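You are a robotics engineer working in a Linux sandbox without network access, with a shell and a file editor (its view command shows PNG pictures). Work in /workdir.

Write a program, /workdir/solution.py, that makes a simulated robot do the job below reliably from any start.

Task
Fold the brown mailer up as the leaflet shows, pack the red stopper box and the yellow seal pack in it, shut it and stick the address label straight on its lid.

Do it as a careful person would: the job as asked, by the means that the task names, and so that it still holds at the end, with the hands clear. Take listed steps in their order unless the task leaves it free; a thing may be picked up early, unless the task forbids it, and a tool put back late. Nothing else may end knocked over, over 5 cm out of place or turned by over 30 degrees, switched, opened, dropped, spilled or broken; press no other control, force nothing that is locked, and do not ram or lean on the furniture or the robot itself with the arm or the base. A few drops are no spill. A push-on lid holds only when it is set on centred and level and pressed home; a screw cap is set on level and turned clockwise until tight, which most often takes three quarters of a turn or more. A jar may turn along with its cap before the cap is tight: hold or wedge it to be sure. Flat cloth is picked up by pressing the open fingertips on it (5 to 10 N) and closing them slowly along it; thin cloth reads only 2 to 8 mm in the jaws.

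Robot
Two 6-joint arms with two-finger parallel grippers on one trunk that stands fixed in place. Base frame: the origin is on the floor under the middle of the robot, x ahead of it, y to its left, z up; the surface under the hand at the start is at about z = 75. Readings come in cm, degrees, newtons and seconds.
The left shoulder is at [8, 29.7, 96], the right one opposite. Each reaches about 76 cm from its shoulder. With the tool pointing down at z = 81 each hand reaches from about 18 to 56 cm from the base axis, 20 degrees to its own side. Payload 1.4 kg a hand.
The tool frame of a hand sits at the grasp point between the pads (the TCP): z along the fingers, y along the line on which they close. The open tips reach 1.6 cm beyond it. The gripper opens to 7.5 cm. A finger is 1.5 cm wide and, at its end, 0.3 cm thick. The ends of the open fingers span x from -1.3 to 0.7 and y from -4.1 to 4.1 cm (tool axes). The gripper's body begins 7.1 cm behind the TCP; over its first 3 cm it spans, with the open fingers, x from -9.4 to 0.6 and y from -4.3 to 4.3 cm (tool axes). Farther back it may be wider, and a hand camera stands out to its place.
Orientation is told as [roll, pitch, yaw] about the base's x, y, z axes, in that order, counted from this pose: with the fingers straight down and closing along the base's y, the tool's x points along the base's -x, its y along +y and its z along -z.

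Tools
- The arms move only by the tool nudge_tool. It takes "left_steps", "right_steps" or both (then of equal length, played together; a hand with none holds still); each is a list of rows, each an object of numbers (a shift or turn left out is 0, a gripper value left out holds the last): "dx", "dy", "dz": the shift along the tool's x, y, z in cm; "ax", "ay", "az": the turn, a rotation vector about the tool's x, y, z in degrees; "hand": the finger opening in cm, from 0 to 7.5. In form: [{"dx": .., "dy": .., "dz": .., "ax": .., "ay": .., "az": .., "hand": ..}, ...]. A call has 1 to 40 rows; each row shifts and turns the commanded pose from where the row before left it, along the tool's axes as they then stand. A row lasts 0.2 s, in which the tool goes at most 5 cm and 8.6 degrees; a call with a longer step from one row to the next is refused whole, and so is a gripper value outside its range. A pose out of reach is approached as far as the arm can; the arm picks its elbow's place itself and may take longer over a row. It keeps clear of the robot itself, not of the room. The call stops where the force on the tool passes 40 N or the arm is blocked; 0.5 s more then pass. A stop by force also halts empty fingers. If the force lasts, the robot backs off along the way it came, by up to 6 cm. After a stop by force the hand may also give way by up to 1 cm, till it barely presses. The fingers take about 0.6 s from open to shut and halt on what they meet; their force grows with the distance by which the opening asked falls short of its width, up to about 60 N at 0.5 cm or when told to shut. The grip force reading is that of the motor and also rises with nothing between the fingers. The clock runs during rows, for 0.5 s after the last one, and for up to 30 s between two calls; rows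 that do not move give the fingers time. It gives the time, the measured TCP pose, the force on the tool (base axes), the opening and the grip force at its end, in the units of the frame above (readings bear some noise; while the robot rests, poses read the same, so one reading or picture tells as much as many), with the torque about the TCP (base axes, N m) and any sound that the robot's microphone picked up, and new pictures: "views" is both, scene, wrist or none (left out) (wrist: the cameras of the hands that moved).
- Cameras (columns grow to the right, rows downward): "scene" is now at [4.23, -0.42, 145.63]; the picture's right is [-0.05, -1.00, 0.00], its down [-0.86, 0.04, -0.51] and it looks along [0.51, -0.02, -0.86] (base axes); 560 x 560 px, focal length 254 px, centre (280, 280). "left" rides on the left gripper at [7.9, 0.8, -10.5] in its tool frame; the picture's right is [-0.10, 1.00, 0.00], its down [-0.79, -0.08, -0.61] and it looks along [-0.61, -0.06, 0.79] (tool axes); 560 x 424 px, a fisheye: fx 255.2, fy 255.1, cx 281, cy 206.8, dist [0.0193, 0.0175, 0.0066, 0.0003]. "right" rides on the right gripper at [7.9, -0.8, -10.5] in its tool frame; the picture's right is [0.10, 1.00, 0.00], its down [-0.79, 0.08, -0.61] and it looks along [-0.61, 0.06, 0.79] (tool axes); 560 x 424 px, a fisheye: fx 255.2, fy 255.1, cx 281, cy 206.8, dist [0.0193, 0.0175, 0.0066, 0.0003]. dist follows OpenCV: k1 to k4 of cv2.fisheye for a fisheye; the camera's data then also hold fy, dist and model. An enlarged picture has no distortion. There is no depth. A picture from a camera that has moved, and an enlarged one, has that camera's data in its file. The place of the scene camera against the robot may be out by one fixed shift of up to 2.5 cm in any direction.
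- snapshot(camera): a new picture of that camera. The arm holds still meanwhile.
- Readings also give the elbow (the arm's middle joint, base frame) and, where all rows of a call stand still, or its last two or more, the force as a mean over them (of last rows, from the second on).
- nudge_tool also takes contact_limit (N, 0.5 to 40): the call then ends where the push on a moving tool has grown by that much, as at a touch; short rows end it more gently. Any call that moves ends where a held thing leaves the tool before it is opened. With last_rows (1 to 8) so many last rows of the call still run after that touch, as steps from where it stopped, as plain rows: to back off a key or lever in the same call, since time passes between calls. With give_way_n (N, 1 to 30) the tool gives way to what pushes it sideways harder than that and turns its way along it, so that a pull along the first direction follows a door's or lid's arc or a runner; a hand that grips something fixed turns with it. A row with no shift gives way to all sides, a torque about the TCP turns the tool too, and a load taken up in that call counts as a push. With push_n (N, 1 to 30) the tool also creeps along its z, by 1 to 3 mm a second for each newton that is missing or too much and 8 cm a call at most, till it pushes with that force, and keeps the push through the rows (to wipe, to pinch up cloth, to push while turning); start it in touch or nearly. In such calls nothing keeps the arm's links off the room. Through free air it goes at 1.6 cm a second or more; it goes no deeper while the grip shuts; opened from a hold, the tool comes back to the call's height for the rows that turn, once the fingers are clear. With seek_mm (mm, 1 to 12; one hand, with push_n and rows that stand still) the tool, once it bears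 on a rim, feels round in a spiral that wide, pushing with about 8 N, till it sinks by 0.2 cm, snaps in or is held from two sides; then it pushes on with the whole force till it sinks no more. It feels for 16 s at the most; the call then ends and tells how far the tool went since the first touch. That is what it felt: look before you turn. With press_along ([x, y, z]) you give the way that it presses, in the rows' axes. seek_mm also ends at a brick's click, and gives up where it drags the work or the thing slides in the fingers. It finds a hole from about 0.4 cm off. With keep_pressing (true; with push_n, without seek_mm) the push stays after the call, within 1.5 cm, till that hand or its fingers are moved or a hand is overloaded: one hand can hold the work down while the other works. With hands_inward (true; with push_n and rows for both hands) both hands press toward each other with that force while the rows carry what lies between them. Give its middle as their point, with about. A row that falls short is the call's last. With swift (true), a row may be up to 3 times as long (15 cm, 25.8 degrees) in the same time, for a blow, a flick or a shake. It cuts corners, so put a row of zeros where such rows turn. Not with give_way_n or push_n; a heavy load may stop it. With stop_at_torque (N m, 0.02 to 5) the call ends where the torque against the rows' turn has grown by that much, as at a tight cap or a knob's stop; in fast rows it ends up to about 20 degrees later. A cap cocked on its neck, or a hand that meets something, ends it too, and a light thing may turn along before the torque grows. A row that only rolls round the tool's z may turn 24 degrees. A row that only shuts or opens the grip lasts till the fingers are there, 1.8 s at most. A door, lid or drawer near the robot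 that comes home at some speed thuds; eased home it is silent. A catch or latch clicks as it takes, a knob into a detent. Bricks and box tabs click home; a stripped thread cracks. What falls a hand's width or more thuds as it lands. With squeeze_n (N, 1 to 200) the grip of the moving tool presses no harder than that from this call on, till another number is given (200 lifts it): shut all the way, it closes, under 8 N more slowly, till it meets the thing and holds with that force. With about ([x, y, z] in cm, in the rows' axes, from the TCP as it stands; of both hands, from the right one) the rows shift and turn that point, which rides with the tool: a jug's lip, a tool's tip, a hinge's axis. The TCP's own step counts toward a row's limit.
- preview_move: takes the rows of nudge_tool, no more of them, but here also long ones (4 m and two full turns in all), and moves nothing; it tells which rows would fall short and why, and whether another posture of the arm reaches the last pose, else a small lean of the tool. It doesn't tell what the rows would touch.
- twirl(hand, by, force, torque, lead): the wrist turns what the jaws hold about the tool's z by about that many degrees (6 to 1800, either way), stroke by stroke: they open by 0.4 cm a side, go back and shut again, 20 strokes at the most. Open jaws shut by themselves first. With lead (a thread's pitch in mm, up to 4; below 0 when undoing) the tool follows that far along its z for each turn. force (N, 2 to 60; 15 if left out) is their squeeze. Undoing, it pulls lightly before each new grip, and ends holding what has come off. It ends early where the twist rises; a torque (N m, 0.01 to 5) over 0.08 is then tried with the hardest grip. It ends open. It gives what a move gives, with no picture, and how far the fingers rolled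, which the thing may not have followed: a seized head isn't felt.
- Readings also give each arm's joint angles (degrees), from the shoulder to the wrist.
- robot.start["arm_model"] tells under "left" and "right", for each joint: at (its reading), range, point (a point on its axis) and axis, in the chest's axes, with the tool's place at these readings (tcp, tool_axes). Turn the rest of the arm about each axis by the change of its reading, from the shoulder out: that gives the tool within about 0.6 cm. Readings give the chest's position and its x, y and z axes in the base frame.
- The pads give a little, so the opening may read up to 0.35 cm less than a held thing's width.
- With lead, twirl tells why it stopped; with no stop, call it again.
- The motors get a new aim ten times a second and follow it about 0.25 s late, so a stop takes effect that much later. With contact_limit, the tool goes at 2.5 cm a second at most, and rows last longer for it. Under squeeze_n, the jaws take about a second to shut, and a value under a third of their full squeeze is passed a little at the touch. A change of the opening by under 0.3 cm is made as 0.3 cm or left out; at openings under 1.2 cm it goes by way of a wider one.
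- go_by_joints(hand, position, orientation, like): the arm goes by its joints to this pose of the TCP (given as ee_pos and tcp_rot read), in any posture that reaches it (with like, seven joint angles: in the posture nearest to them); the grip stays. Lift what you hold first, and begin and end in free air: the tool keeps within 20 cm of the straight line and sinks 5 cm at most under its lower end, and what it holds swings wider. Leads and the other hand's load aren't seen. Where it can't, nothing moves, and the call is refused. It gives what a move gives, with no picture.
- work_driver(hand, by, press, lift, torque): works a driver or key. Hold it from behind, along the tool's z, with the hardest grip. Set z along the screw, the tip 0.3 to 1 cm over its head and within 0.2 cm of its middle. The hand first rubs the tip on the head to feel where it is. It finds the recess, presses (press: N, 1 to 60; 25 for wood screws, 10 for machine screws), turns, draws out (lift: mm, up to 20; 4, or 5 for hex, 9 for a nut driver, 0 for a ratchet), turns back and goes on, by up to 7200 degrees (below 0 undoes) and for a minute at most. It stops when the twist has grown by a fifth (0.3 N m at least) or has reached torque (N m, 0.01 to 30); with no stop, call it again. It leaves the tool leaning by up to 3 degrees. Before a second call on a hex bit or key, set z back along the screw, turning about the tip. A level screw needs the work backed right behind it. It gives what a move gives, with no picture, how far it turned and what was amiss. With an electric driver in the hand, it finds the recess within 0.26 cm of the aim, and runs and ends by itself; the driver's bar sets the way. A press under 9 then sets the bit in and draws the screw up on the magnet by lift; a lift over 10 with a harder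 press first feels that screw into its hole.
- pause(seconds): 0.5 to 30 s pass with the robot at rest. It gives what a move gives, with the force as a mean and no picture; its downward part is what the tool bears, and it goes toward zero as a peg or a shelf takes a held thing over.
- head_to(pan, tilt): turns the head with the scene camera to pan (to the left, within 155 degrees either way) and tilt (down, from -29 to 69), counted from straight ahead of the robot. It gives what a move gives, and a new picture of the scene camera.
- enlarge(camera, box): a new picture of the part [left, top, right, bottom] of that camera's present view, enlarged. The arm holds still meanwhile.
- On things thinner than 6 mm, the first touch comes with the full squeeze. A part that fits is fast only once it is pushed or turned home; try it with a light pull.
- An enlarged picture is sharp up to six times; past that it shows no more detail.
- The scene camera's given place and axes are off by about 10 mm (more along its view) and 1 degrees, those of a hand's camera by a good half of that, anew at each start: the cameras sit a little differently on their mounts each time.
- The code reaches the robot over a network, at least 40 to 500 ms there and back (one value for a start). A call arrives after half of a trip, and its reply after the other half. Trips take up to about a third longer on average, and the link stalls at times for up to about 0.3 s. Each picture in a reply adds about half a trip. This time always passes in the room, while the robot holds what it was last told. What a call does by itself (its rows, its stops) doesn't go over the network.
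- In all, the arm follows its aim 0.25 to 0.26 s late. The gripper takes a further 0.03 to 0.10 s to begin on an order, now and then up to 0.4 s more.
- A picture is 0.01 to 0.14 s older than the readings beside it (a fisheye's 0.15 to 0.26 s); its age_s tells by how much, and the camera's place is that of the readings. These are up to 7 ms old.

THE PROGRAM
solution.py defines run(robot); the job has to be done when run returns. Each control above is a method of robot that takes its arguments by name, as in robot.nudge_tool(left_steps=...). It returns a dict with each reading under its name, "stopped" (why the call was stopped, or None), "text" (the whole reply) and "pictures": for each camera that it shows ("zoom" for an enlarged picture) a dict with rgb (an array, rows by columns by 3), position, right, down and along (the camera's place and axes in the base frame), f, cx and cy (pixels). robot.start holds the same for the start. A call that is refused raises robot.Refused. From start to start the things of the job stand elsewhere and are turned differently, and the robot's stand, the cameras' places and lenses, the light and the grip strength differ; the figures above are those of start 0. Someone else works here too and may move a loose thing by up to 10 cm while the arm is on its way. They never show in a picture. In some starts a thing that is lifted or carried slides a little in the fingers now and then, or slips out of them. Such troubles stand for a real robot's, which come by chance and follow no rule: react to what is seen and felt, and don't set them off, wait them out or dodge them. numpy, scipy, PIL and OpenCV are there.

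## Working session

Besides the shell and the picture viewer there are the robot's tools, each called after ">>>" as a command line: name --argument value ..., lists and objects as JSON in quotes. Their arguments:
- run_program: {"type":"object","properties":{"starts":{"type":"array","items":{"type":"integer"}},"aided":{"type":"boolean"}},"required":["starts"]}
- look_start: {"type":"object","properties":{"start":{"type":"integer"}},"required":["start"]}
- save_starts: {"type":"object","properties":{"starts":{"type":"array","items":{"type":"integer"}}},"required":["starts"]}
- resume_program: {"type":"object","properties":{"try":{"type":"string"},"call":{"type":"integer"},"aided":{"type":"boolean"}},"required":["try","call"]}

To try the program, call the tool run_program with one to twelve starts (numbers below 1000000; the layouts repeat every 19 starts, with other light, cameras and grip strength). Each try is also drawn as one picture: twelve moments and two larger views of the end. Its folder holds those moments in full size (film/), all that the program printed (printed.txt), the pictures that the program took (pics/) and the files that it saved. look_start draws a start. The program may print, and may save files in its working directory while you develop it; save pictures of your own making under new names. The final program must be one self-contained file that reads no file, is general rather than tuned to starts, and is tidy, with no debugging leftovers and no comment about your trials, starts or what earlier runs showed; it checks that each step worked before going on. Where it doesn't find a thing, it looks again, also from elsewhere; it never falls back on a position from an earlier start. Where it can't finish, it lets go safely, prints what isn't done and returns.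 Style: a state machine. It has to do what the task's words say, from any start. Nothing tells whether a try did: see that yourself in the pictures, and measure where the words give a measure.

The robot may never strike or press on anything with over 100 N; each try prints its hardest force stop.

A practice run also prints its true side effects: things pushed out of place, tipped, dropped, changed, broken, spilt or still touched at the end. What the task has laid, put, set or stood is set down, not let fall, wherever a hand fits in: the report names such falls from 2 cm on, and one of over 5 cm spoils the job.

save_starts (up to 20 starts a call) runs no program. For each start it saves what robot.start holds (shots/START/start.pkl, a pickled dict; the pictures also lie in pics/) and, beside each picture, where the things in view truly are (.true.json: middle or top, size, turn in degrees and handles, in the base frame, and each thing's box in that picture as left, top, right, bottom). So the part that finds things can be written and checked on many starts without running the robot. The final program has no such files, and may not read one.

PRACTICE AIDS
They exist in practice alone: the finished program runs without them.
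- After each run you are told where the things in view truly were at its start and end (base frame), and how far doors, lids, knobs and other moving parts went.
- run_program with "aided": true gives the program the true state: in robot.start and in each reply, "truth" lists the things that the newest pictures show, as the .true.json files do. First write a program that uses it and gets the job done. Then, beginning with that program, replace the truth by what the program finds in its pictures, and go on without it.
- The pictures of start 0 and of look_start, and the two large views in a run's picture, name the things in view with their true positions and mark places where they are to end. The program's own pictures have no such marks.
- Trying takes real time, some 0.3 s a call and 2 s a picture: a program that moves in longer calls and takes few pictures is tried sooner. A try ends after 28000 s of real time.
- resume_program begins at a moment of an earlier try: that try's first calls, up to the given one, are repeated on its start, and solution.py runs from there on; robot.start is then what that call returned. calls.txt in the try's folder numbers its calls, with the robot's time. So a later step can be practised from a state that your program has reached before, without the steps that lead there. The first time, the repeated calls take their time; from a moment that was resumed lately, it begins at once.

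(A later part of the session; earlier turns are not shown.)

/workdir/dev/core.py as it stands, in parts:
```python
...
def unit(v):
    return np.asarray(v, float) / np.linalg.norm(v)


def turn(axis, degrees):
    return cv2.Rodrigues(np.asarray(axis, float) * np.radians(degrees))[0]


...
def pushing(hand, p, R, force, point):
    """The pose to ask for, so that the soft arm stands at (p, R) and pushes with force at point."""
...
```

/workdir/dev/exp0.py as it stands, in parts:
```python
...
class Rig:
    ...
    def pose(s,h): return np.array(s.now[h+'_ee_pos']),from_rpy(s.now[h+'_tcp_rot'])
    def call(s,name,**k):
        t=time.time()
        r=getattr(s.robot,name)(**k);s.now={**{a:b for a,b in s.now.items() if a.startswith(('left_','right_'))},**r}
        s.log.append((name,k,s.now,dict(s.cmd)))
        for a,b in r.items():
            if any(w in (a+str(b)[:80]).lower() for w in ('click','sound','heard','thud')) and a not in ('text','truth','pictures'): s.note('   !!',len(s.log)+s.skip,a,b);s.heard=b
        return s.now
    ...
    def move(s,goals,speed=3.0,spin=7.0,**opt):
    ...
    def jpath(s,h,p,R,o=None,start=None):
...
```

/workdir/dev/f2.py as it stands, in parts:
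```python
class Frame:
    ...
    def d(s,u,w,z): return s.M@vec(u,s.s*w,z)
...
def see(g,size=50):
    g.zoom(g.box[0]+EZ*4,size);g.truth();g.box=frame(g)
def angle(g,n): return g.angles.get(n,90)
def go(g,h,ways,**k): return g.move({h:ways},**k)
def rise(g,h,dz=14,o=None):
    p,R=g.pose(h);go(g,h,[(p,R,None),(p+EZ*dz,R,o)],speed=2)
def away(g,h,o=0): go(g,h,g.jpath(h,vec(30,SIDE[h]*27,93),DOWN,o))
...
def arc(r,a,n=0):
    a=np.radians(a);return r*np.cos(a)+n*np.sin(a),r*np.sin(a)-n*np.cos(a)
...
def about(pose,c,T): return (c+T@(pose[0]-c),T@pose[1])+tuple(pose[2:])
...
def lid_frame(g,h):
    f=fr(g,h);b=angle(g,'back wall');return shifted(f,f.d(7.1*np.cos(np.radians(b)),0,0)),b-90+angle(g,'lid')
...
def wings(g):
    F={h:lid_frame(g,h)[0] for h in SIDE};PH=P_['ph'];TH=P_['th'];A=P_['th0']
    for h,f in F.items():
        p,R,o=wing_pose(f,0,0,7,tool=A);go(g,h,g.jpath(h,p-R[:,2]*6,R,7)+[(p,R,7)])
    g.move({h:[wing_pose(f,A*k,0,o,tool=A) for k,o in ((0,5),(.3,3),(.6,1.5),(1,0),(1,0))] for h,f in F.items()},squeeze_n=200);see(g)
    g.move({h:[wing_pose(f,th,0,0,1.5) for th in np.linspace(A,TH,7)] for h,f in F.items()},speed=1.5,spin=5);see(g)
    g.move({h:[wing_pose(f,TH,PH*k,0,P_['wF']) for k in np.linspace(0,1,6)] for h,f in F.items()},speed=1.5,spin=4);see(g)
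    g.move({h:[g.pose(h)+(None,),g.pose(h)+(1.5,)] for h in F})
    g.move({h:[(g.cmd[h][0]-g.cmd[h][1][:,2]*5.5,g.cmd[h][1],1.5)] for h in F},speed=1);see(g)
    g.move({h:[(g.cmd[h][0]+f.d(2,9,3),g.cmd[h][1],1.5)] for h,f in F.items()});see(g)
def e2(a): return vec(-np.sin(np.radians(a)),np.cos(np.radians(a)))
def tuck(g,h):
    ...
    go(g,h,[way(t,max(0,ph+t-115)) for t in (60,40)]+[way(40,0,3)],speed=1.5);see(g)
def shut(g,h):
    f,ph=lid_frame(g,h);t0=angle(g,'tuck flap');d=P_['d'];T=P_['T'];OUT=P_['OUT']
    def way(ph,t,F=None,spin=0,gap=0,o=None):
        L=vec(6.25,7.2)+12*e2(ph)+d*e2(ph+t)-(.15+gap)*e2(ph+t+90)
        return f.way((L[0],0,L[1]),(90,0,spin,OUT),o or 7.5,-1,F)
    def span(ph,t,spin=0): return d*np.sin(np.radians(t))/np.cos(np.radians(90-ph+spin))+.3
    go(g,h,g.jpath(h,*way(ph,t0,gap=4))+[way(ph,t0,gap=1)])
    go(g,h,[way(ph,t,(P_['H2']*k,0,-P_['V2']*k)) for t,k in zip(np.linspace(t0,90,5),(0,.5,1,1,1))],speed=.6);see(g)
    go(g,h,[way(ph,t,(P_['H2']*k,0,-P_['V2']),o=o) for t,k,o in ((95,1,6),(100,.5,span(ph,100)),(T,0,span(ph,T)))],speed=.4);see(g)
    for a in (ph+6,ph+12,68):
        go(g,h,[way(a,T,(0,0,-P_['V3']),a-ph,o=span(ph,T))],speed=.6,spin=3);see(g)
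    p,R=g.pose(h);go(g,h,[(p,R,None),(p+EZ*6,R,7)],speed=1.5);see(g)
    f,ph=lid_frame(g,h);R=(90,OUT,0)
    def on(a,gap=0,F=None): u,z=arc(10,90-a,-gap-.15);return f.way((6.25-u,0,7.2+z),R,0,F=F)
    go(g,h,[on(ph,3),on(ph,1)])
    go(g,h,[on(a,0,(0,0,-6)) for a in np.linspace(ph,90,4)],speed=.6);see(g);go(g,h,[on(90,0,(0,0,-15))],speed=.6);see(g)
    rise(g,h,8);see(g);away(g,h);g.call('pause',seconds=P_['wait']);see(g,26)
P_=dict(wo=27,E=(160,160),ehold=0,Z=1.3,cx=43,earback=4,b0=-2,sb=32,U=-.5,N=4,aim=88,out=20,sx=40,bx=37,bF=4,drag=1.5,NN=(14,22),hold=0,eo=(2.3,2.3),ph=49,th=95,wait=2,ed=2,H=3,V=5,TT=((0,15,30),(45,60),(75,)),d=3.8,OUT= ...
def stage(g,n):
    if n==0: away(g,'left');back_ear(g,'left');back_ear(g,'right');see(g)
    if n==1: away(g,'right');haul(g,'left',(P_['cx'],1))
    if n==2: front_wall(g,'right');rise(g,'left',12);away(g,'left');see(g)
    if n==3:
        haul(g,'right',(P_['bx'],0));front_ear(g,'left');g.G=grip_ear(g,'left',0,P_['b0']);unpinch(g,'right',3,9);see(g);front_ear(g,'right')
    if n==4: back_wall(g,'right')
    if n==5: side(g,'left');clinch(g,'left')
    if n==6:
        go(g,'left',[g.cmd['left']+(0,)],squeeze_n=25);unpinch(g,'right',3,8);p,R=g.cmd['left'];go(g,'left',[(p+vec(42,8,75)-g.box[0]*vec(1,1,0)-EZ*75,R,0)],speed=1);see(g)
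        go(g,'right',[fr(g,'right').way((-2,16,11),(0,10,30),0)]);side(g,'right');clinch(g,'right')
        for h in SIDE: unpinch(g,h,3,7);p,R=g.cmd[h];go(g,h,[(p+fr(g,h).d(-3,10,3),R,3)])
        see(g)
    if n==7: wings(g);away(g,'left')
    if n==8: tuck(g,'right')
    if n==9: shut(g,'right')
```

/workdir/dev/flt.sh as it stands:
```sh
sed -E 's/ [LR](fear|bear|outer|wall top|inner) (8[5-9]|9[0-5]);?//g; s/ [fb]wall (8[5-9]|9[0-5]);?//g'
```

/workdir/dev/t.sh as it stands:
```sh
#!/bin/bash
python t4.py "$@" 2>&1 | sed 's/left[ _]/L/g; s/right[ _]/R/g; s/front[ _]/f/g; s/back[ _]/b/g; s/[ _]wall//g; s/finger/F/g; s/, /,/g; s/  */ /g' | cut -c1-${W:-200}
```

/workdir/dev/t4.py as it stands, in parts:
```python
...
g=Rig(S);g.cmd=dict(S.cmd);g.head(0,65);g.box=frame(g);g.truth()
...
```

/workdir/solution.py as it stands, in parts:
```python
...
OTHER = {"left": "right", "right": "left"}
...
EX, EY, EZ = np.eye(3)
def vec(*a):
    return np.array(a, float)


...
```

View /tmp/a.png

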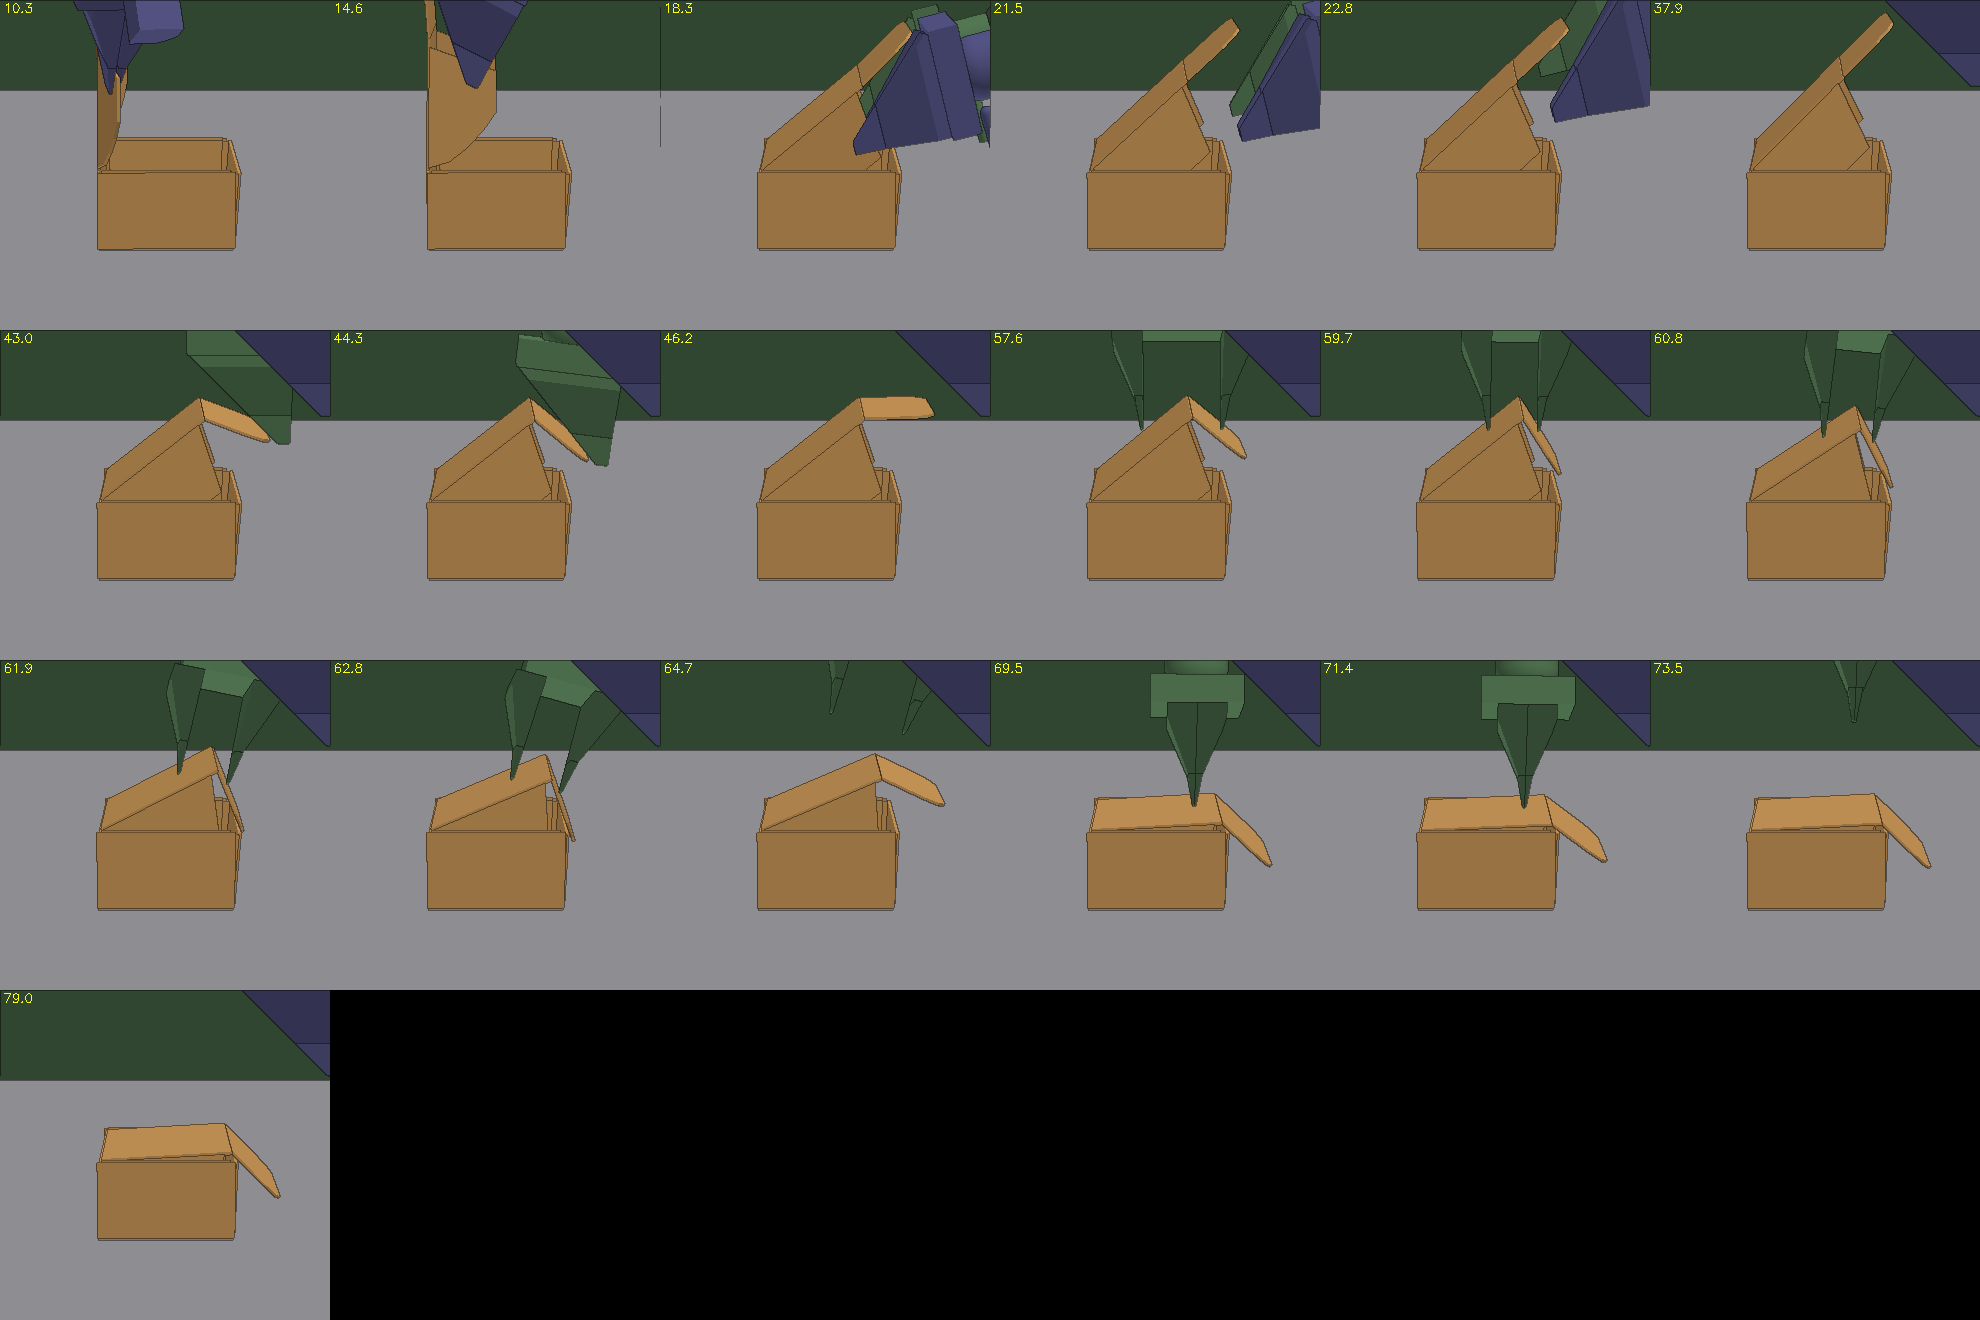

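```bash
cd /workdir/dev; python - <<'E'
s=open('f2.py').read()
a=s.index("def shut(g,h):");b=s.index("    f,ph=lid_frame(g,h);R=(90,OUT,0)")
s=s[:a]+'''def shut(g,h):
    f,ph=lid_frame(g,h);t0=angle(g,'tuck flap');d=P_['d'];T=P_['T'];OUT=P_['OUT'];L0=P_['L0']
    def way(ph,t,lean,F=None,gap=0,o=None):
        L=vec(6.25,7.2)+12*e2(ph)+d*e2(ph+t)-(.15+gap)*e2(ph+t+90)
        return f.way((L[0],0,L[1]),(90,0,lean,OUT),o or min(7.5,d*np.sin(np.radians(t))/np.sin(np.radians(90-ph+lean))+P_['loose']),-1,F)
    go(g,h,g.jpath(h,*way(ph,t0,0,gap=4,o=7.5))+[way(ph,t0,0,gap=1,o=7.5)])
    go(g,h,[way(ph,t,L0*k,(P_['H2']*k,0,-P_['V2']*k),o=7.5) for t,k in zip(np.linspace(t0,85,5),(0,.5,.7,.9,1))],speed=.6,spin=4);see(g)
    for t in (95,105,T):
        go(g,h,[way(ph,t,L0,(P_['H3'],0,-P_['V3']))],speed=.4);see(g)
    for a in (ph+6,ph+12,68):
        go(g,h,[way(a,min(T,185-a),L0+(a-ph)*.5,(P_['H3'],0,-P_['V3']))],speed=.6,spin=3);see(g)
    p,R=g.pose(h);go(g,h,[(p,R,None),(p,R,7),(p-R[:,2]*6,R,7)],speed=1.5);see(g)
'''+s[b:]
s=s.replace("d=3.8,OUT=15,H2=3,V2=4,V3=5","d=4.8,OUT=15,H2=3,V2=3,V3=3,H3=2,L0=30,loose=.1")
open('f2.py','w').write(s)
E
for L in 20 35; do W=300 ./t.sh f2.py 9 9 tag=p c='(43,7)' yaw=0 load=.1 az=90 el=0 size=32 cols=6 L0=$L | ./flt.sh | sed 's/[LR]lid wing 8.;\? //g'; done
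```

```text
 T 1 M [43.4,7.0,75.1] -90 0; lid 50; tuck flap 37; # 
== stage 9 t 46
 route 3 0 0.4 # 
 T 4 M [43.4,7.0,75.1] -90 0; lid 49; tuck flap 85; # RFa|tuck_flap 6
 T 6 M [44.4,7.0,75.1] -90 0; lid 50; tuck flap 85; # RFa|tuck_flap 5
 T 8 M [44.4,7.0,75.1] -90 0; lid 50; tuck flap 85; # RFa|tuck_flap 6,lid|RFa 3
 T 10 M [44.4,7.0,75.1] -90 0; lid 51; tuck flap 88; # lid|RFa 8,RFa|tuck_flap 8
 T 12 M [44.4,7.0,75.1] -90 0; lid 56; tuck flap 100; # RFa|tuck_flap 7,lid|RFa 4
 T 14 M [44.4,7.0,75.1] -90 0; lid 58; tuck flap 100; # RFa|tuck_flap 9,lid|RFa 1
 T 16 M [44.4,7.0,75.1] -90 0; lid 58; tuck flap 100; # RFa|tuck_flap 11,lid|RFa 1
 T 18 M [44.9,7.0,75.1] -89 0; lid 58; tuck flap 50; # lid|RFa 3,RFa|tuck_flap 10
 T 21 M [44.9,7.0,75.1] -89 0; lid 85; tuck flap 46; # lid|RFa 7
 T 23 M [44.9,7.0,75.1] -89 0; fwall 84; lid 86; tuck flap 33; # lid|RFa 10
 T 25 M [44.9,7.0,75.1] -89 0; lid 85; tuck flap 49; # lid|RFa 10
 T 28 M [44.9,7.0,75.1] -89 0; lid 84; tuck flap 50; # 
 T 1 M [43.4,7.0,75.1] -90 0; lid 50; tuck flap 37; # 
== stage 9 t 46
 route 3 0 0.2 # 
 T 4 M [43.4,7.0,75.1] -90 0; lid 49; tuck flap 86; # RFa|tuck_flap 6
 T 6 M [44.8,7.0,75.1] -90 0; lid 49; tuck flap 83; # RFa|tuck_flap 5
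 T 8 M [44.8,7.0,75.1] -90 0; lid 50; tuck flap 89; # RFa|tuck_flap 6
 T 10 M [44.9,7.0,75.1] -90 0; lid 51; tuck flap 92; # lid|RFa 8,RFa|tuck_flap 7
 T 12 M [44.9,7.0,75.1] -90 0; lid 56; tuck flap 102; # RFa|tuck_flap 6,lid|RFa 1
 T 14 M [44.9,7.0,75.1] -90 0; lid 60; tuck flap 102; # RFa|tuck_flap 6,lid|RFa 3
 T 16 M [44.9,7.0,75.1] -90 0; lid 64; tuck flap 102; # RFa|tuck_flap 6,lid|RFa 3
 T 18 M [44.9,7.0,75.1] -90 0; fwall 83; lid 64; tuck flap 99; # lid|RFa 3,RFa|tuck_flap 6,fwall|RFa 0
 T 21 M [44.9,7.0,75.1] -90 0; fwall 83; lid 85; tuck flap 93; # lid|RFa 12
 T 23 M [44.9,7.0,75.1] -90 0; fwall 83; lid 91; tuck flap 89; # lid|RFa 10
 T 25 M [44.9,7.0,75.1] -90 0; fwall 83; lid 91; tuck flap 89; # lid|RFa 9
 T 28 M [44.9,7.0,75.1] -90 0; fwall 83; lid 90; tuck flap 89; # 
```

View /tmp/a.png

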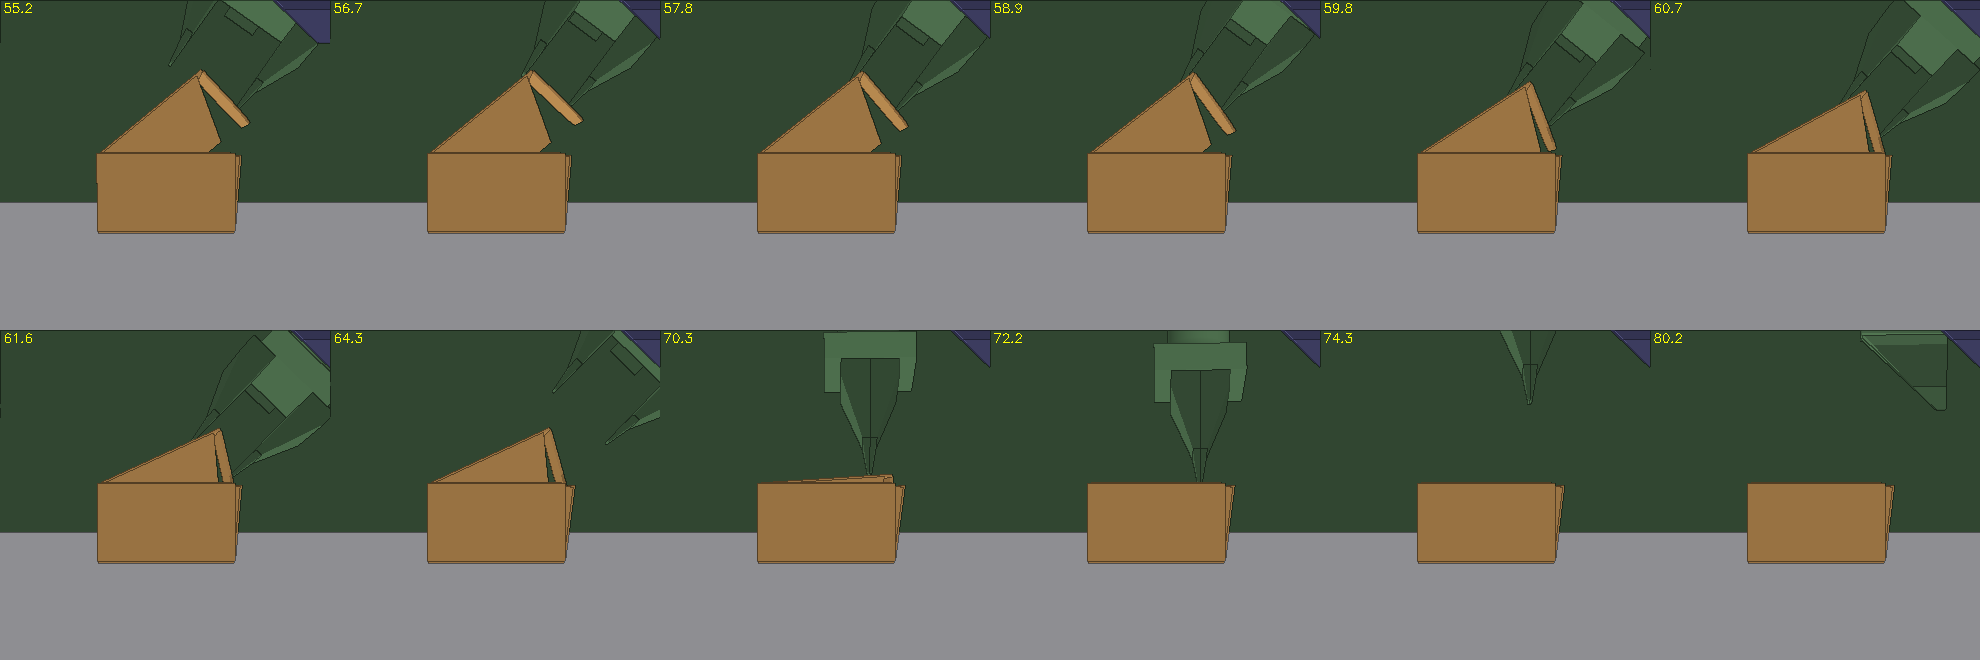

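```bash
cd /workdir/dev; python - <<'E'
s=open('f2.py').read()
a=s.index("def shut(g,h):");b=s.index("    rise(g,h,8);see(g);away(g,h);g.call('pause'")
s=s[:a]+'''def shut(g,h):
    f,ph=lid_frame(g,h);t0=angle(g,'tuck flap');D=P_['d'];T=P_['T'];OUT=P_['OUT'];V=P_['V3'];k=P_['ek']
    def way(ph,t,F=0,gap=0,H=0):
        K=vec(6.25,7.2)+12*e2(ph);a=e2(ph+t);b=-k*e2(ph);d=min(D,7.5/np.linalg.norm(a-b));n=unit(-a-b/k)*(.2+gap)
        near,far=K+d*a+n,K+d*b+n;u,z=far-near
        return f.way((far[0],0,far[1]),(90,0,np.degrees(np.arctan2(z,u)),OUT),min(7.5,np.hypot(u,z)),1,(H,0,-F))
    def on(a,e,lean,F,gap=0):
        u,z=arc(12-e,90-a,-gap-.15);return f.way((6.25-u,0,7.2+z),(90,0,lean,OUT),7.5,1,(0,0,-F))
    go(g,h,g.jpath(h,*way(ph,75,gap=6))+[way(ph,75,gap=3.5)])
    go(g,h,[way(ph,75,0,2),way(ph,80,V,0,P_['H2']),way(ph,85,V,0,P_['H2'])],speed=.6,spin=4);see(g)
    for t in (105,120,T):
        go(g,h,[way(ph,t,V)],speed=.4);see(g)
    for a in (ph+6,P_['low']):
        go(g,h,[way(a,T,V)],speed=.6,spin=3);see(g)
    go(g,h,[on(P_['low']+2,D*k-1,15,V)],speed=.6);see(g)
    go(g,h,[on(a,D*k-1,10,6) for a in (75,82,90)],speed=.6);see(g);go(g,h,[on(90,D*k-1,10,15)],speed=.6);see(g)
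'''+s[b:]
s=s.replace("d=4.8,OUT=15,H2=3,V2=3,V3=3,H3=2,L0=30,loose=.1","d=4.8,OUT=15,H2=1,V3=4,ek=.9,low=63").replace("T=120","T=135")
open('f2.py','w').write(s)
E
for L in "V3=6 ek=.8" "V3=4"; do W=300 ./t.sh f2.py 9 9 tag=p c='(43,7)' yaw=0 load=.1 az=90 el=0 size=32 cols=6 $L | ./flt.sh | sed 's/[LR]lid wing 8.;\? //g'; done
```

```text
 T 1 M [43.4,7.0,75.1] -90 0; lid 50; tuck flap 37; # 
== stage 9 t 46
 route 3 0 0.2 # 
 T 4 M [43.4,7.0,75.1] -90 0; lid 62; tuck flap 62; # RFa|tuck_flap 4,lid|RFa 2
 T 6 M [43.4,7.0,75.1] -90 0; lid 71; tuck flap 59; # lid|RFa 8,RFa|tuck_flap 8
 T 8 M [43.7,7.0,75.1] -90 0; lid 77; tuck flap 61; # lid|RFa 7,RFa|tuck_flap 6
 T 10 M [45.4,6.9,75.1] -88 0; lid 81; tuck flap 55; # lid|RFa 7,RFa|tuck_flap 7
 T 12 M [45.4,6.9,75.1] -88 0; lid 83; tuck flap 59; # RFa|tuck_flap 7
 T 14 M [45.7,6.9,75.1] -88 0; lid 83; tuck flap 64; # RFa|tuck_flap 9
 T 16 M [45.7,6.9,75.1] -88 0; lid 84; tuck flap 37; # RFa|tuck_flap 5
 T 18 M [45.7,6.9,75.1] -88 0; lid 86; tuck flap 39; # RFa|tuck_flap 10
 T 20 M [45.7,6.9,75.1] -88 0; lid 86; tuck flap 39; # RFa|tuck_flap 16
 T 22 M [45.7,6.9,75.1] -88 0; lid 86; tuck flap 37; # RFa|tuck_flap 16
 T 25 M [45.7,6.9,75.1] -88 0; lid 86; tuck flap 37; # 
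 T 1 M [43.4,7.0,75.1] -90 0; lid 50; tuck flap 37; # 
== stage 9 t 46
 route 3 0 0.2 # 
 T 4 M [43.4,7.0,75.1] -90 0; lid 59; tuck flap 64; # RFa|tuck_flap 5
 T 6 M [43.6,7.0,75.1] -90 0; lid 66; tuck flap 64; # lid|RFa 7,RFa|tuck_flap 7
 T 8 M [43.8,7.0,75.1] -90 0; lid 71; tuck flap 65; # RFa|tuck_flap 6
 T 10 M [45.4,7.0,75.1] -89 0; lid 76; tuck flap 59; # RFa|tuck_flap 8
 T 12 M [45.7,7.0,75.1] -89 0; lid 80; tuck flap 58; # RFa|tuck_flap 6
 T 14 M [45.9,7.0,75.1] -89 0; lid 82; tuck flap 58; # RFa|tuck_flap 6
 T 16 M [45.9,7.0,75.1] -89 0; lid 83; tuck flap 37; # RFa|tuck_flap 3
 T 18 M [45.9,7.0,75.1] -89 0; fwall 84; lid 86; tuck flap 30; # lid|RFa 11
 T 20 M [45.9,7.0,75.1] -89 0; fwall 84; lid 87; tuck flap 18; # lid|RFa 18
 T 22 M [45.9,7.0,75.1] -89 0; lid 86; tuck flap 37; # lid|RFa 18
 T 25 M [45.9,7.0,75.1] -89 0; lid 85; tuck flap 37; # 
```

View /tmp/a.png

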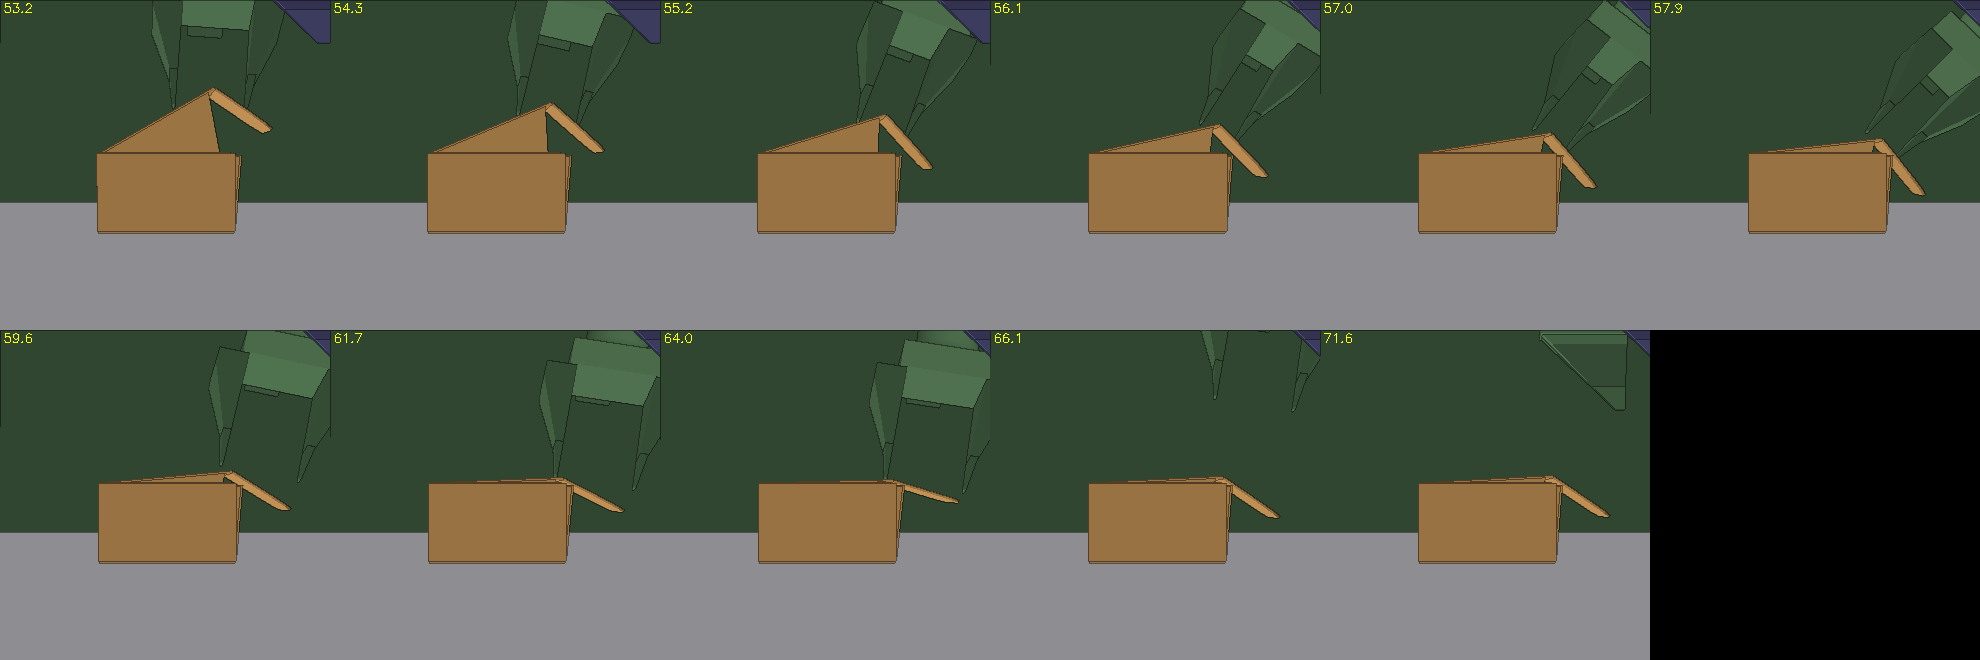

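```bash
cd /workdir/dev; python - <<'E'
s=open('f2.py').read()
a=s.index("def shut(g,h):");b=s.index("    rise(g,h,8);see(g);away(g,h);g.call('pause'")
s=s[:a]+'''def shut(g,h):
    f,ph=lid_frame(g,h);t0=angle(g,'tuck flap');d=P_['d'];T=P_['T'];OUT=P_['OUT'];L0=P_['L0'];t1=P_['t1'];H=P_['H2'];V=P_['V2']
    def near(ph,t,gap=0): return vec(6.25,7.2)+12*e2(ph)+d*e2(ph+t)-(.15+gap)*e2(ph+t+90)
    def way(L,lean,o,finger,H=0,V=0): return f.way((L[0],0,L[1]),(90,0,lean,OUT),o,finger,(H,0,-V))
    go(g,h,g.jpath(h,*way(near(ph,t0,4),0,7.5,-1))+[way(near(ph,t0,1),0,7.5,-1)])
    go(g,h,[way(near(ph,t),L0*k,7.5,-1,H*k,V*k) for t,k in zip(np.linspace(t0,t1,5),(0,.5,.7,.9,1))],speed=.6,spin=4);see(g)
    span=d*np.sin(np.radians(t1))/np.sin(np.radians(90-ph+L0));far=near(ph,t1)+span*e2(L0-90)
    go(g,h,[way(near(ph,t1),L0,o,-1,H,V) for o in np.linspace(7.5,span,3)],speed=.4);see(g)
    for o,k in P_['OO']:
        go(g,h,[way(far,L0+P_['L1']*k,span-o,1,H+(P_['H3']-H)*k,V+(P_['V3']-V)*k)],speed=.4);see(g)
    K=g.cmd[h]+(None,)
    for a in (ph+6,P_['low']):
        go(g,h,[about(K,f.p(6.25,0,7.2),turn(f.M@EY,ph-a))],speed=.6,spin=3);see(g)
    e=12-np.linalg.norm(far-vec(6.25,7.2))
    def on(a,lean,F):
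        u,z=arc(12-e,90-a,-.15);return way((6.25-u,7.2+z),lean,7.5,1,0,F)
    go(g,h,[on(P_['low']+2,15,4)],speed=.6);see(g)
    go(g,h,[on(a,10,6) for a in (75,82,90)],speed=.6);see(g);go(g,h,[on(90,10,15)],speed=.6);see(g)
'''+s[b:]
s=s.replace("d=4.8,OUT=15,H2=1,V3=4,ek=.9,low=63","d=5,OUT=15,H2=3,V2=3,H3=1,V3=2,L0=15,L1=10,t1=88,OO=((1,.5),(2,1),(3,1)),low=63")
open('f2.py','w').write(s)
E
for L in "L0=25 L1=5" "L0=5 L1=15" "L0=15"; do W=300 ./t.sh f2.py 9 9 tag=p c='(43,7)' yaw=0 load=.1 az=90 el=0 size=32 cols=6 $L | ./flt.sh | sed 's/[LR]lid wing 8.;\? //g; s/,7.0,75.1. -90 0//; s/tuck flap/t/g; s/tuck_flap/t/g' | tail -n +4 | tr '\n' '|' ; echo; done
```

```text
 T 4 M [43.4; lid 49; t 89; # RFa|t 5| T 6 M [44.5; lid 50; t 84; # RFa|t 5| T 8 M [44.5; lid 51; t 83; # lid|RFa 8,RFa|t 8| T 10 M [44.6; lid 52; t 81; # lid|RFa 5,RFa|t 7| T 12 M [44.6; lid 54; t 78; # lid|RFa 10,RFa|t 11| T 14 M [44.6; lid 57; t 79; # lid|RFa 3,RFa|t 9| T 16 M [44.9,7.1,75.1] -90 0; lid 62; t 78; # lid|RFa 1,RFa|t 9| T 18 M [44.9,7.1,75.1] -90 0; lid 68; t 41; # RFa|t 8,lid|RFa 8| T 20 M [44.9,7.1,75.1] -90 0; lid 85; t 16; # lid|RFa 18,RFa|t 19| T 22 M [44.9,7.1,75.1] -90 0; lid 88; t 12; # lid|RFa 18,RFa|t 11| T 24 M [44.9,7.1,75.1] -90 0; lid 85; t 43; # lid|RFa 18,RFa|t 4| T 27 M [44.9,7.1,75.1] -90 0; lid 85; t 44; # |
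 T 4 M [43.4; lid 49; t 84; # RFa|t 5| T 6 M [43.5; lid 49; t 86; # RFa|t 5| T 8 M [43.5; lid 51; t 93; # RFa|t 8,lid|RFa 5| T 10 M [43.7; lid 55; t 98; # lid|RFa 14,RFa|t 9| T 12 M [43.7,7.0,75.2] -90 1; lid 55; t 109; # lid|RFa 13,RFa|t 12| T 14 M [43.7; lid 59; t 110; # lid|RFa 7,RFa|t 7| T 16 M [44.3,7.1,75.1] -90 0; lid 64; t 109; # lid|RFa 6,RFa|t 7| T 18 M [44.0,7.1,75.1] -90 0; fwall 83; lid 64; t 99; # RFa|t 5,fwall|RFa 2,lid|RFa 3| T 20 M [44.0,7.1,75.1] -90 0; fwall 83; lid 64; t 99; # lid|RFa 11| T 22 M [44.0,7.1,75.1] -90 0; fwall 83; lid 89; t 91; # lid|RFa 17| T 24 M [44.0,7.1,75.1] -90 0; fwall 83; lid 89; t 91; # lid|RFa 14| T 27 M [44.0,7.1,75.1] -90 0; fwall 83; lid 88; t 91; # |
 T 4 M [43.4; lid 49; t 86; # RFa|t 5| T 6 M [44.0; lid 50; t 86; # RFa|t 5| T 8 M [44.1; lid 51; t 88; # lid|RFa 11,RFa|t 9| T 10 M [44.2; lid 53; t 89; # lid|RFa 6,RFa|t 7| T 12 M [44.3; lid 54; t 95; # lid|RFa 15,RFa|t 14| T 14 M [44.3; lid 58; t 96; # lid|RFa 7,RFa|t 9| T 16 M [44.8,7.2,75.1] -90 0; lid 64; t 93; # lid|RFa 7,RFa|t 10| T 18 M [44.8,7.2,75.1] -90 0; lid 67; t 54; # RFa|t 5,lid|RFa 3| T 20 M [44.8,7.2,75.1] -90 0; lid 84; t 47; # lid|RFa 8,RFa|t 1| T 22 M [44.8,7.2,75.1] -90 0; fwall 84; lid 86; t 35; # lid|RFa 16| T 24 M [44.8,7.2,75.1] -90 0; lid 85; t 48; # lid|RFa 16| T 27 M [44.8,7.2,75.1] -90 0; lid 84; t 48; # |
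```

View /tmp/a.png

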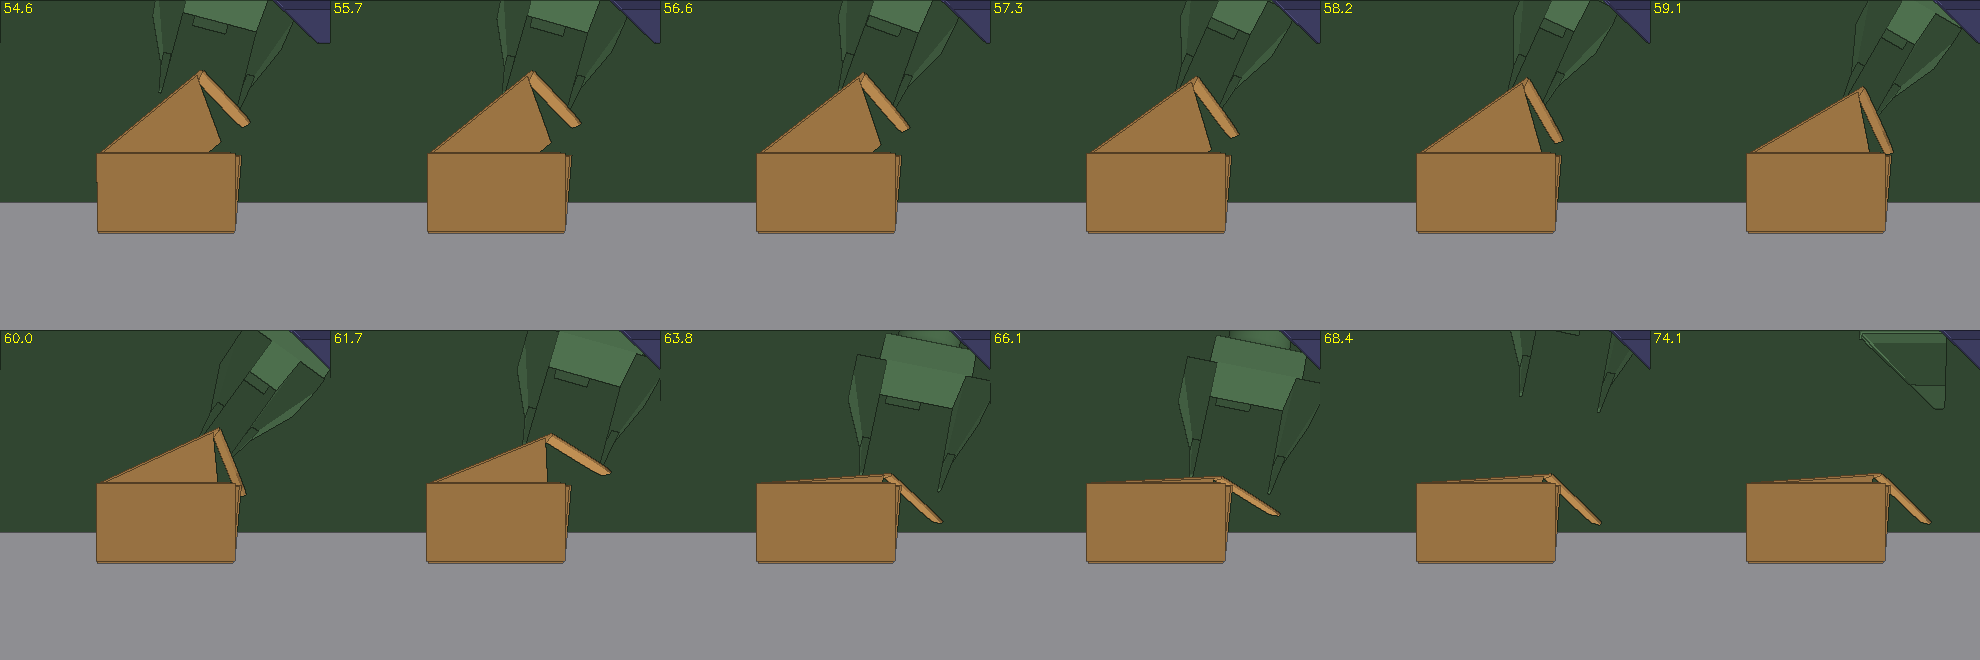

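```bash
cd /workdir/dev; python - <<'E'
s=open('f2.py').read()
a=s.index("def shut(g,h):");b=s.index("    rise(g,h,8);see(g);away(g,h);g.call('pause'")
s=s[:a]+'''def brace(g,k):
    f,_=lid_frame(g,k);R=f.R(90,P_['bo'],P_['bl']);C=f.p(6.4,P_['bv'],7.3);p=C-R@vec(-2.2,0,-2.9)+f.d(1.5,0,0)
    go(g,k,g.jpath(k,p+f.d(1.5,0,5),R,0)+[(p+f.d(1,0,1),R,0)])
    go(g,k,[(p,R,0),pushing(k,p,R,f.d(-P_['bH'],0,-P_['bV']),C)+(0,)],speed=.6);see(g)
def shut(g,h):
    f,ph=lid_frame(g,h);t0=angle(g,'tuck flap');d=P_['d'];T=P_['T'];OUT=P_['OUT'];L0=P_['L0'];N=P_['TN']
    def near(ph,t,gap=0): return vec(6.25,7.2)+12*e2(ph)+d*e2(ph+t)-(.15+gap)*e2(ph+t+90)
    def way(L,lean,o,finger,F=(0,0)): return f.way((L[0],0,L[1]),(90,0,lean,OUT),o,finger,(F[0],0,F[1]))
    def force(ph,t): return N*e2(ph+t+90)+vec(0,-P_['V2'])
    def span(ph,t,lean): return min(7.5,d*np.sin(np.radians(t))/np.sin(np.radians(90-ph+lean))+P_['loose'])
    go(g,h,g.jpath(h,*way(near(ph,t0,4),0,7.5,-1))+[way(near(ph,t0,1),0,7.5,-1)])
    go(g,h,[way(near(ph,t),L0*k,7.5,-1,force(ph,max(t,85))*k) for t,k in zip(np.linspace(t0,88,5),(0,.5,.7,.9,1))],speed=.6,spin=4);see(g)
    for t in (105,T):
        go(g,h,[way(near(ph,t),L0,7.5 if t<T else span(ph,t,L0)+1,-1,force(ph,t))],speed=.4);see(g)
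    for a in (ph+3,ph+8,P_['low']):
        t=min(T,180-a);go(g,h,[way(near(a,t),L0,span(a,t,L0),-1,force(a,t)+vec(-1,-P_['V3']))],speed=.6,spin=3);see(g)
    def on(a,lean,F,e=3):
        u,z=arc(12-e,90-a,-.15);return way((6.25-u,7.2+z),lean,7.5,1,(0,-F))
    go(g,h,[on(P_['low']+2,20,4)],speed=.6);see(g)
    go(g,h,[on(a,10,6) for a in (75,82,90)],speed=.6);see(g);go(g,h,[on(90,10,15)],speed=.6);see(g)
    k=OTHER[h];go(g,k,[g.pose(k)+(0,),(g.pose(k)[0]+f.d(2,-3,8),g.pose(k)[1],0)],speed=1.5);away(g,k)
'''+s[b:]
s=s.replace("d=5,OUT=15,H2=3,V2=3,H3=1,V3=2,L0=15,L1=10,t1=88,OO=((1,.5),(2,1),(3,1)),low=63","d=5,OUT=15,TN=5,V2=.5,V3=3,L0=30,loose=0,low=63,bo=15,bl=5,bv=2,bH=3,bV=5").replace("T=135","T=125")
s=s.replace("if n==7: wings(g);away(g,'left')","if n==7: wings(g)").replace("if n==8: tuck(g,'right')","if n==8: brace(g,'left');tuck(g,'right')")
s=s.replace("g.move({h:[(g.cmd[h][0]+f.d(2,9,3),g.cmd[h][1],1.5)] for h,f in F.items()});see(g)","g.move({h:[(g.cmd[h][0]+f.d(3,5,2),g.cmd[h][1],1.5)] for h,f in F.items()});see(g)")
open('f2.py','w').write(s)
E
cat > sh2.sh <<'E'
./flt.sh | sed 's/[LR]lid wing 8.;\? //g; s/,75.1. -90 0//; s/tuck flap/t/g; s/tuck_flap/t/g' | tr '\n' '|' ; echo
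E
W=300 ./t.sh f2.py 7 9 tag=p c='(41,7)' yaw=0 load=.1 az=90 el=0 size=36 cols=6 sl='slice(5,None)'| bash sh2.sh
```

```text
 T 1 M [41.0,7.0; # |== stage 7 t 1| T 5 M [41.5,7.1; Llid wing 19; Rlid wing 19 # RFa|Rlid_wing 28,LFa|Llid_wing 40| T 7 M [41.2,7.0; lid 1; t -5; Llid wing 94; Rlid wing 95 # LFa|Llid_wing 35,RFa|Rlid_wing 37,RFb|t 2,LFb|t 2| T 9 M [41.5,7.0; lid 49; t -6; Llid wing 94; Rlid wing 95 # LFb|t 2,RFb|t 2,LFa|Llid_wing 38,RFa|Rlid_wing 42| T 12 M [41.3,7.0; lid 45; # LFb|t 2,LFa|Llid_wing 38,RFa|Rlid_wing 21| T 14 M [41.3,7.0; lid 45; # !GUARD left|link-upper 9|== stage 8 t 23| route 3 0 0.4 # | T 17 M [41.3,7.0; lid 44; # bwall|LFb 6| route 3 0 0.5 # | T 20 M [41.3,7.0; lid 43; # bwall|LFb 8,!ARMS|fore-b1 36,left2|Rbody 15,Lbody|lid 3| T 22 M [41.3,7.0; lid 45; t 69; # !ARMS|fore-b1 34,bwall|LFb 6,Lbody|lid 7,left2|Rbody 3,RFa|t 5,!ARMS|fore-link| T 24 M [41.3,7.0; lid 45; t 88; # !ARMS|fore-link 12,bwall|LFb 5,RFa|t 4| T 26 M [41.3,7.0; lid 44; t 43; # !ARMS|fore-link 12,bwall|LFb 6,RFa|t 4|== stage 9 t 47| route 3 0 0.1 # | T 29 M [41.0,7.2,75.1] -88 0; lid 44; t 106; # bwall|LFb 7,!ARMS|fore-b1 11,!ARMS|fore-b2 58,Lbody|lid 8,left2|Rbody 1,left3|RFb 24,| T 31 M [41.0,7.2,75.1] -88 0; lid 44; t 121; # !ARMS|motor-f2 22,bwall|LFb 5,RFa|t 6,!ARMS|motor-w2 27| T 33 M [41.3,7.1,75.1] -86 0; lid 43; t 137; # !ARMS|motor-f2 25,Lbody|lid 5,RFa|t 6,bwall|LFb 5,!ARMS|motor-w2 32| T 35 M [41.6,7.0,75.1] -84 0; lid 43; t 135; # !ARMS|motor-f2 29,Lbody|lid 5,RFa|t 5,bwall|LFb 5,!ARMS|b2-f2 38,lid|RFa 2,!A| T 37 M [41.6,7.0,75.1] -84 0; lid 43; t 137; # !ARMS|b2-w2 41,bwall|LFb 5,Lbody|lid 1,RFa|t 4,lid|RFa 4| T 39 M [41.6,7.0,75.1] -84 0; lid 43; t 134; # !ARMS|b2-w2 40,bwall|LFb 6,RFa|t 4,lid|RFa 4| T 41 M [39.7,6.7,75.1] -85 0; lid 37; t 109; # !ARMS|b2-w2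 38,bwall|LFb 6,RFa|t 9,lid|RFa 15,Lbody|lid 8| T 43 M [39.6,6.7,75.1] -85 0; lid 32; t 113; # Lbody|lid 6,lid|RFa 16,RFa|t 10,Lbody|RFa 1| T 45 M [39.6,6.7,75.1] -85 0; lid 34; t 116; # Lbody|lid 4,lid|RFa 17,RFa|t 4,Lbody|RFa 2| route 4 0 0.2 # Lbody|lid 3,lid|RFa 17,RFa|t 4,Lbody|RFa 7| T 49 M [39.8,7.1,75.1] -87 0; lid 16; t 68; Llid wing 47; Rlid wing 47 # lid|RFa 17,RFa|t 4,RFb|t 3| route 4 0 0.1 # | T 52 M [30.0,-19.2,78.9] -184 34; lid 26; t 14; Llid wing 45; Rlid wing 45 # RFb|t 31,lid|RFa 53,RFa|t 16|
```

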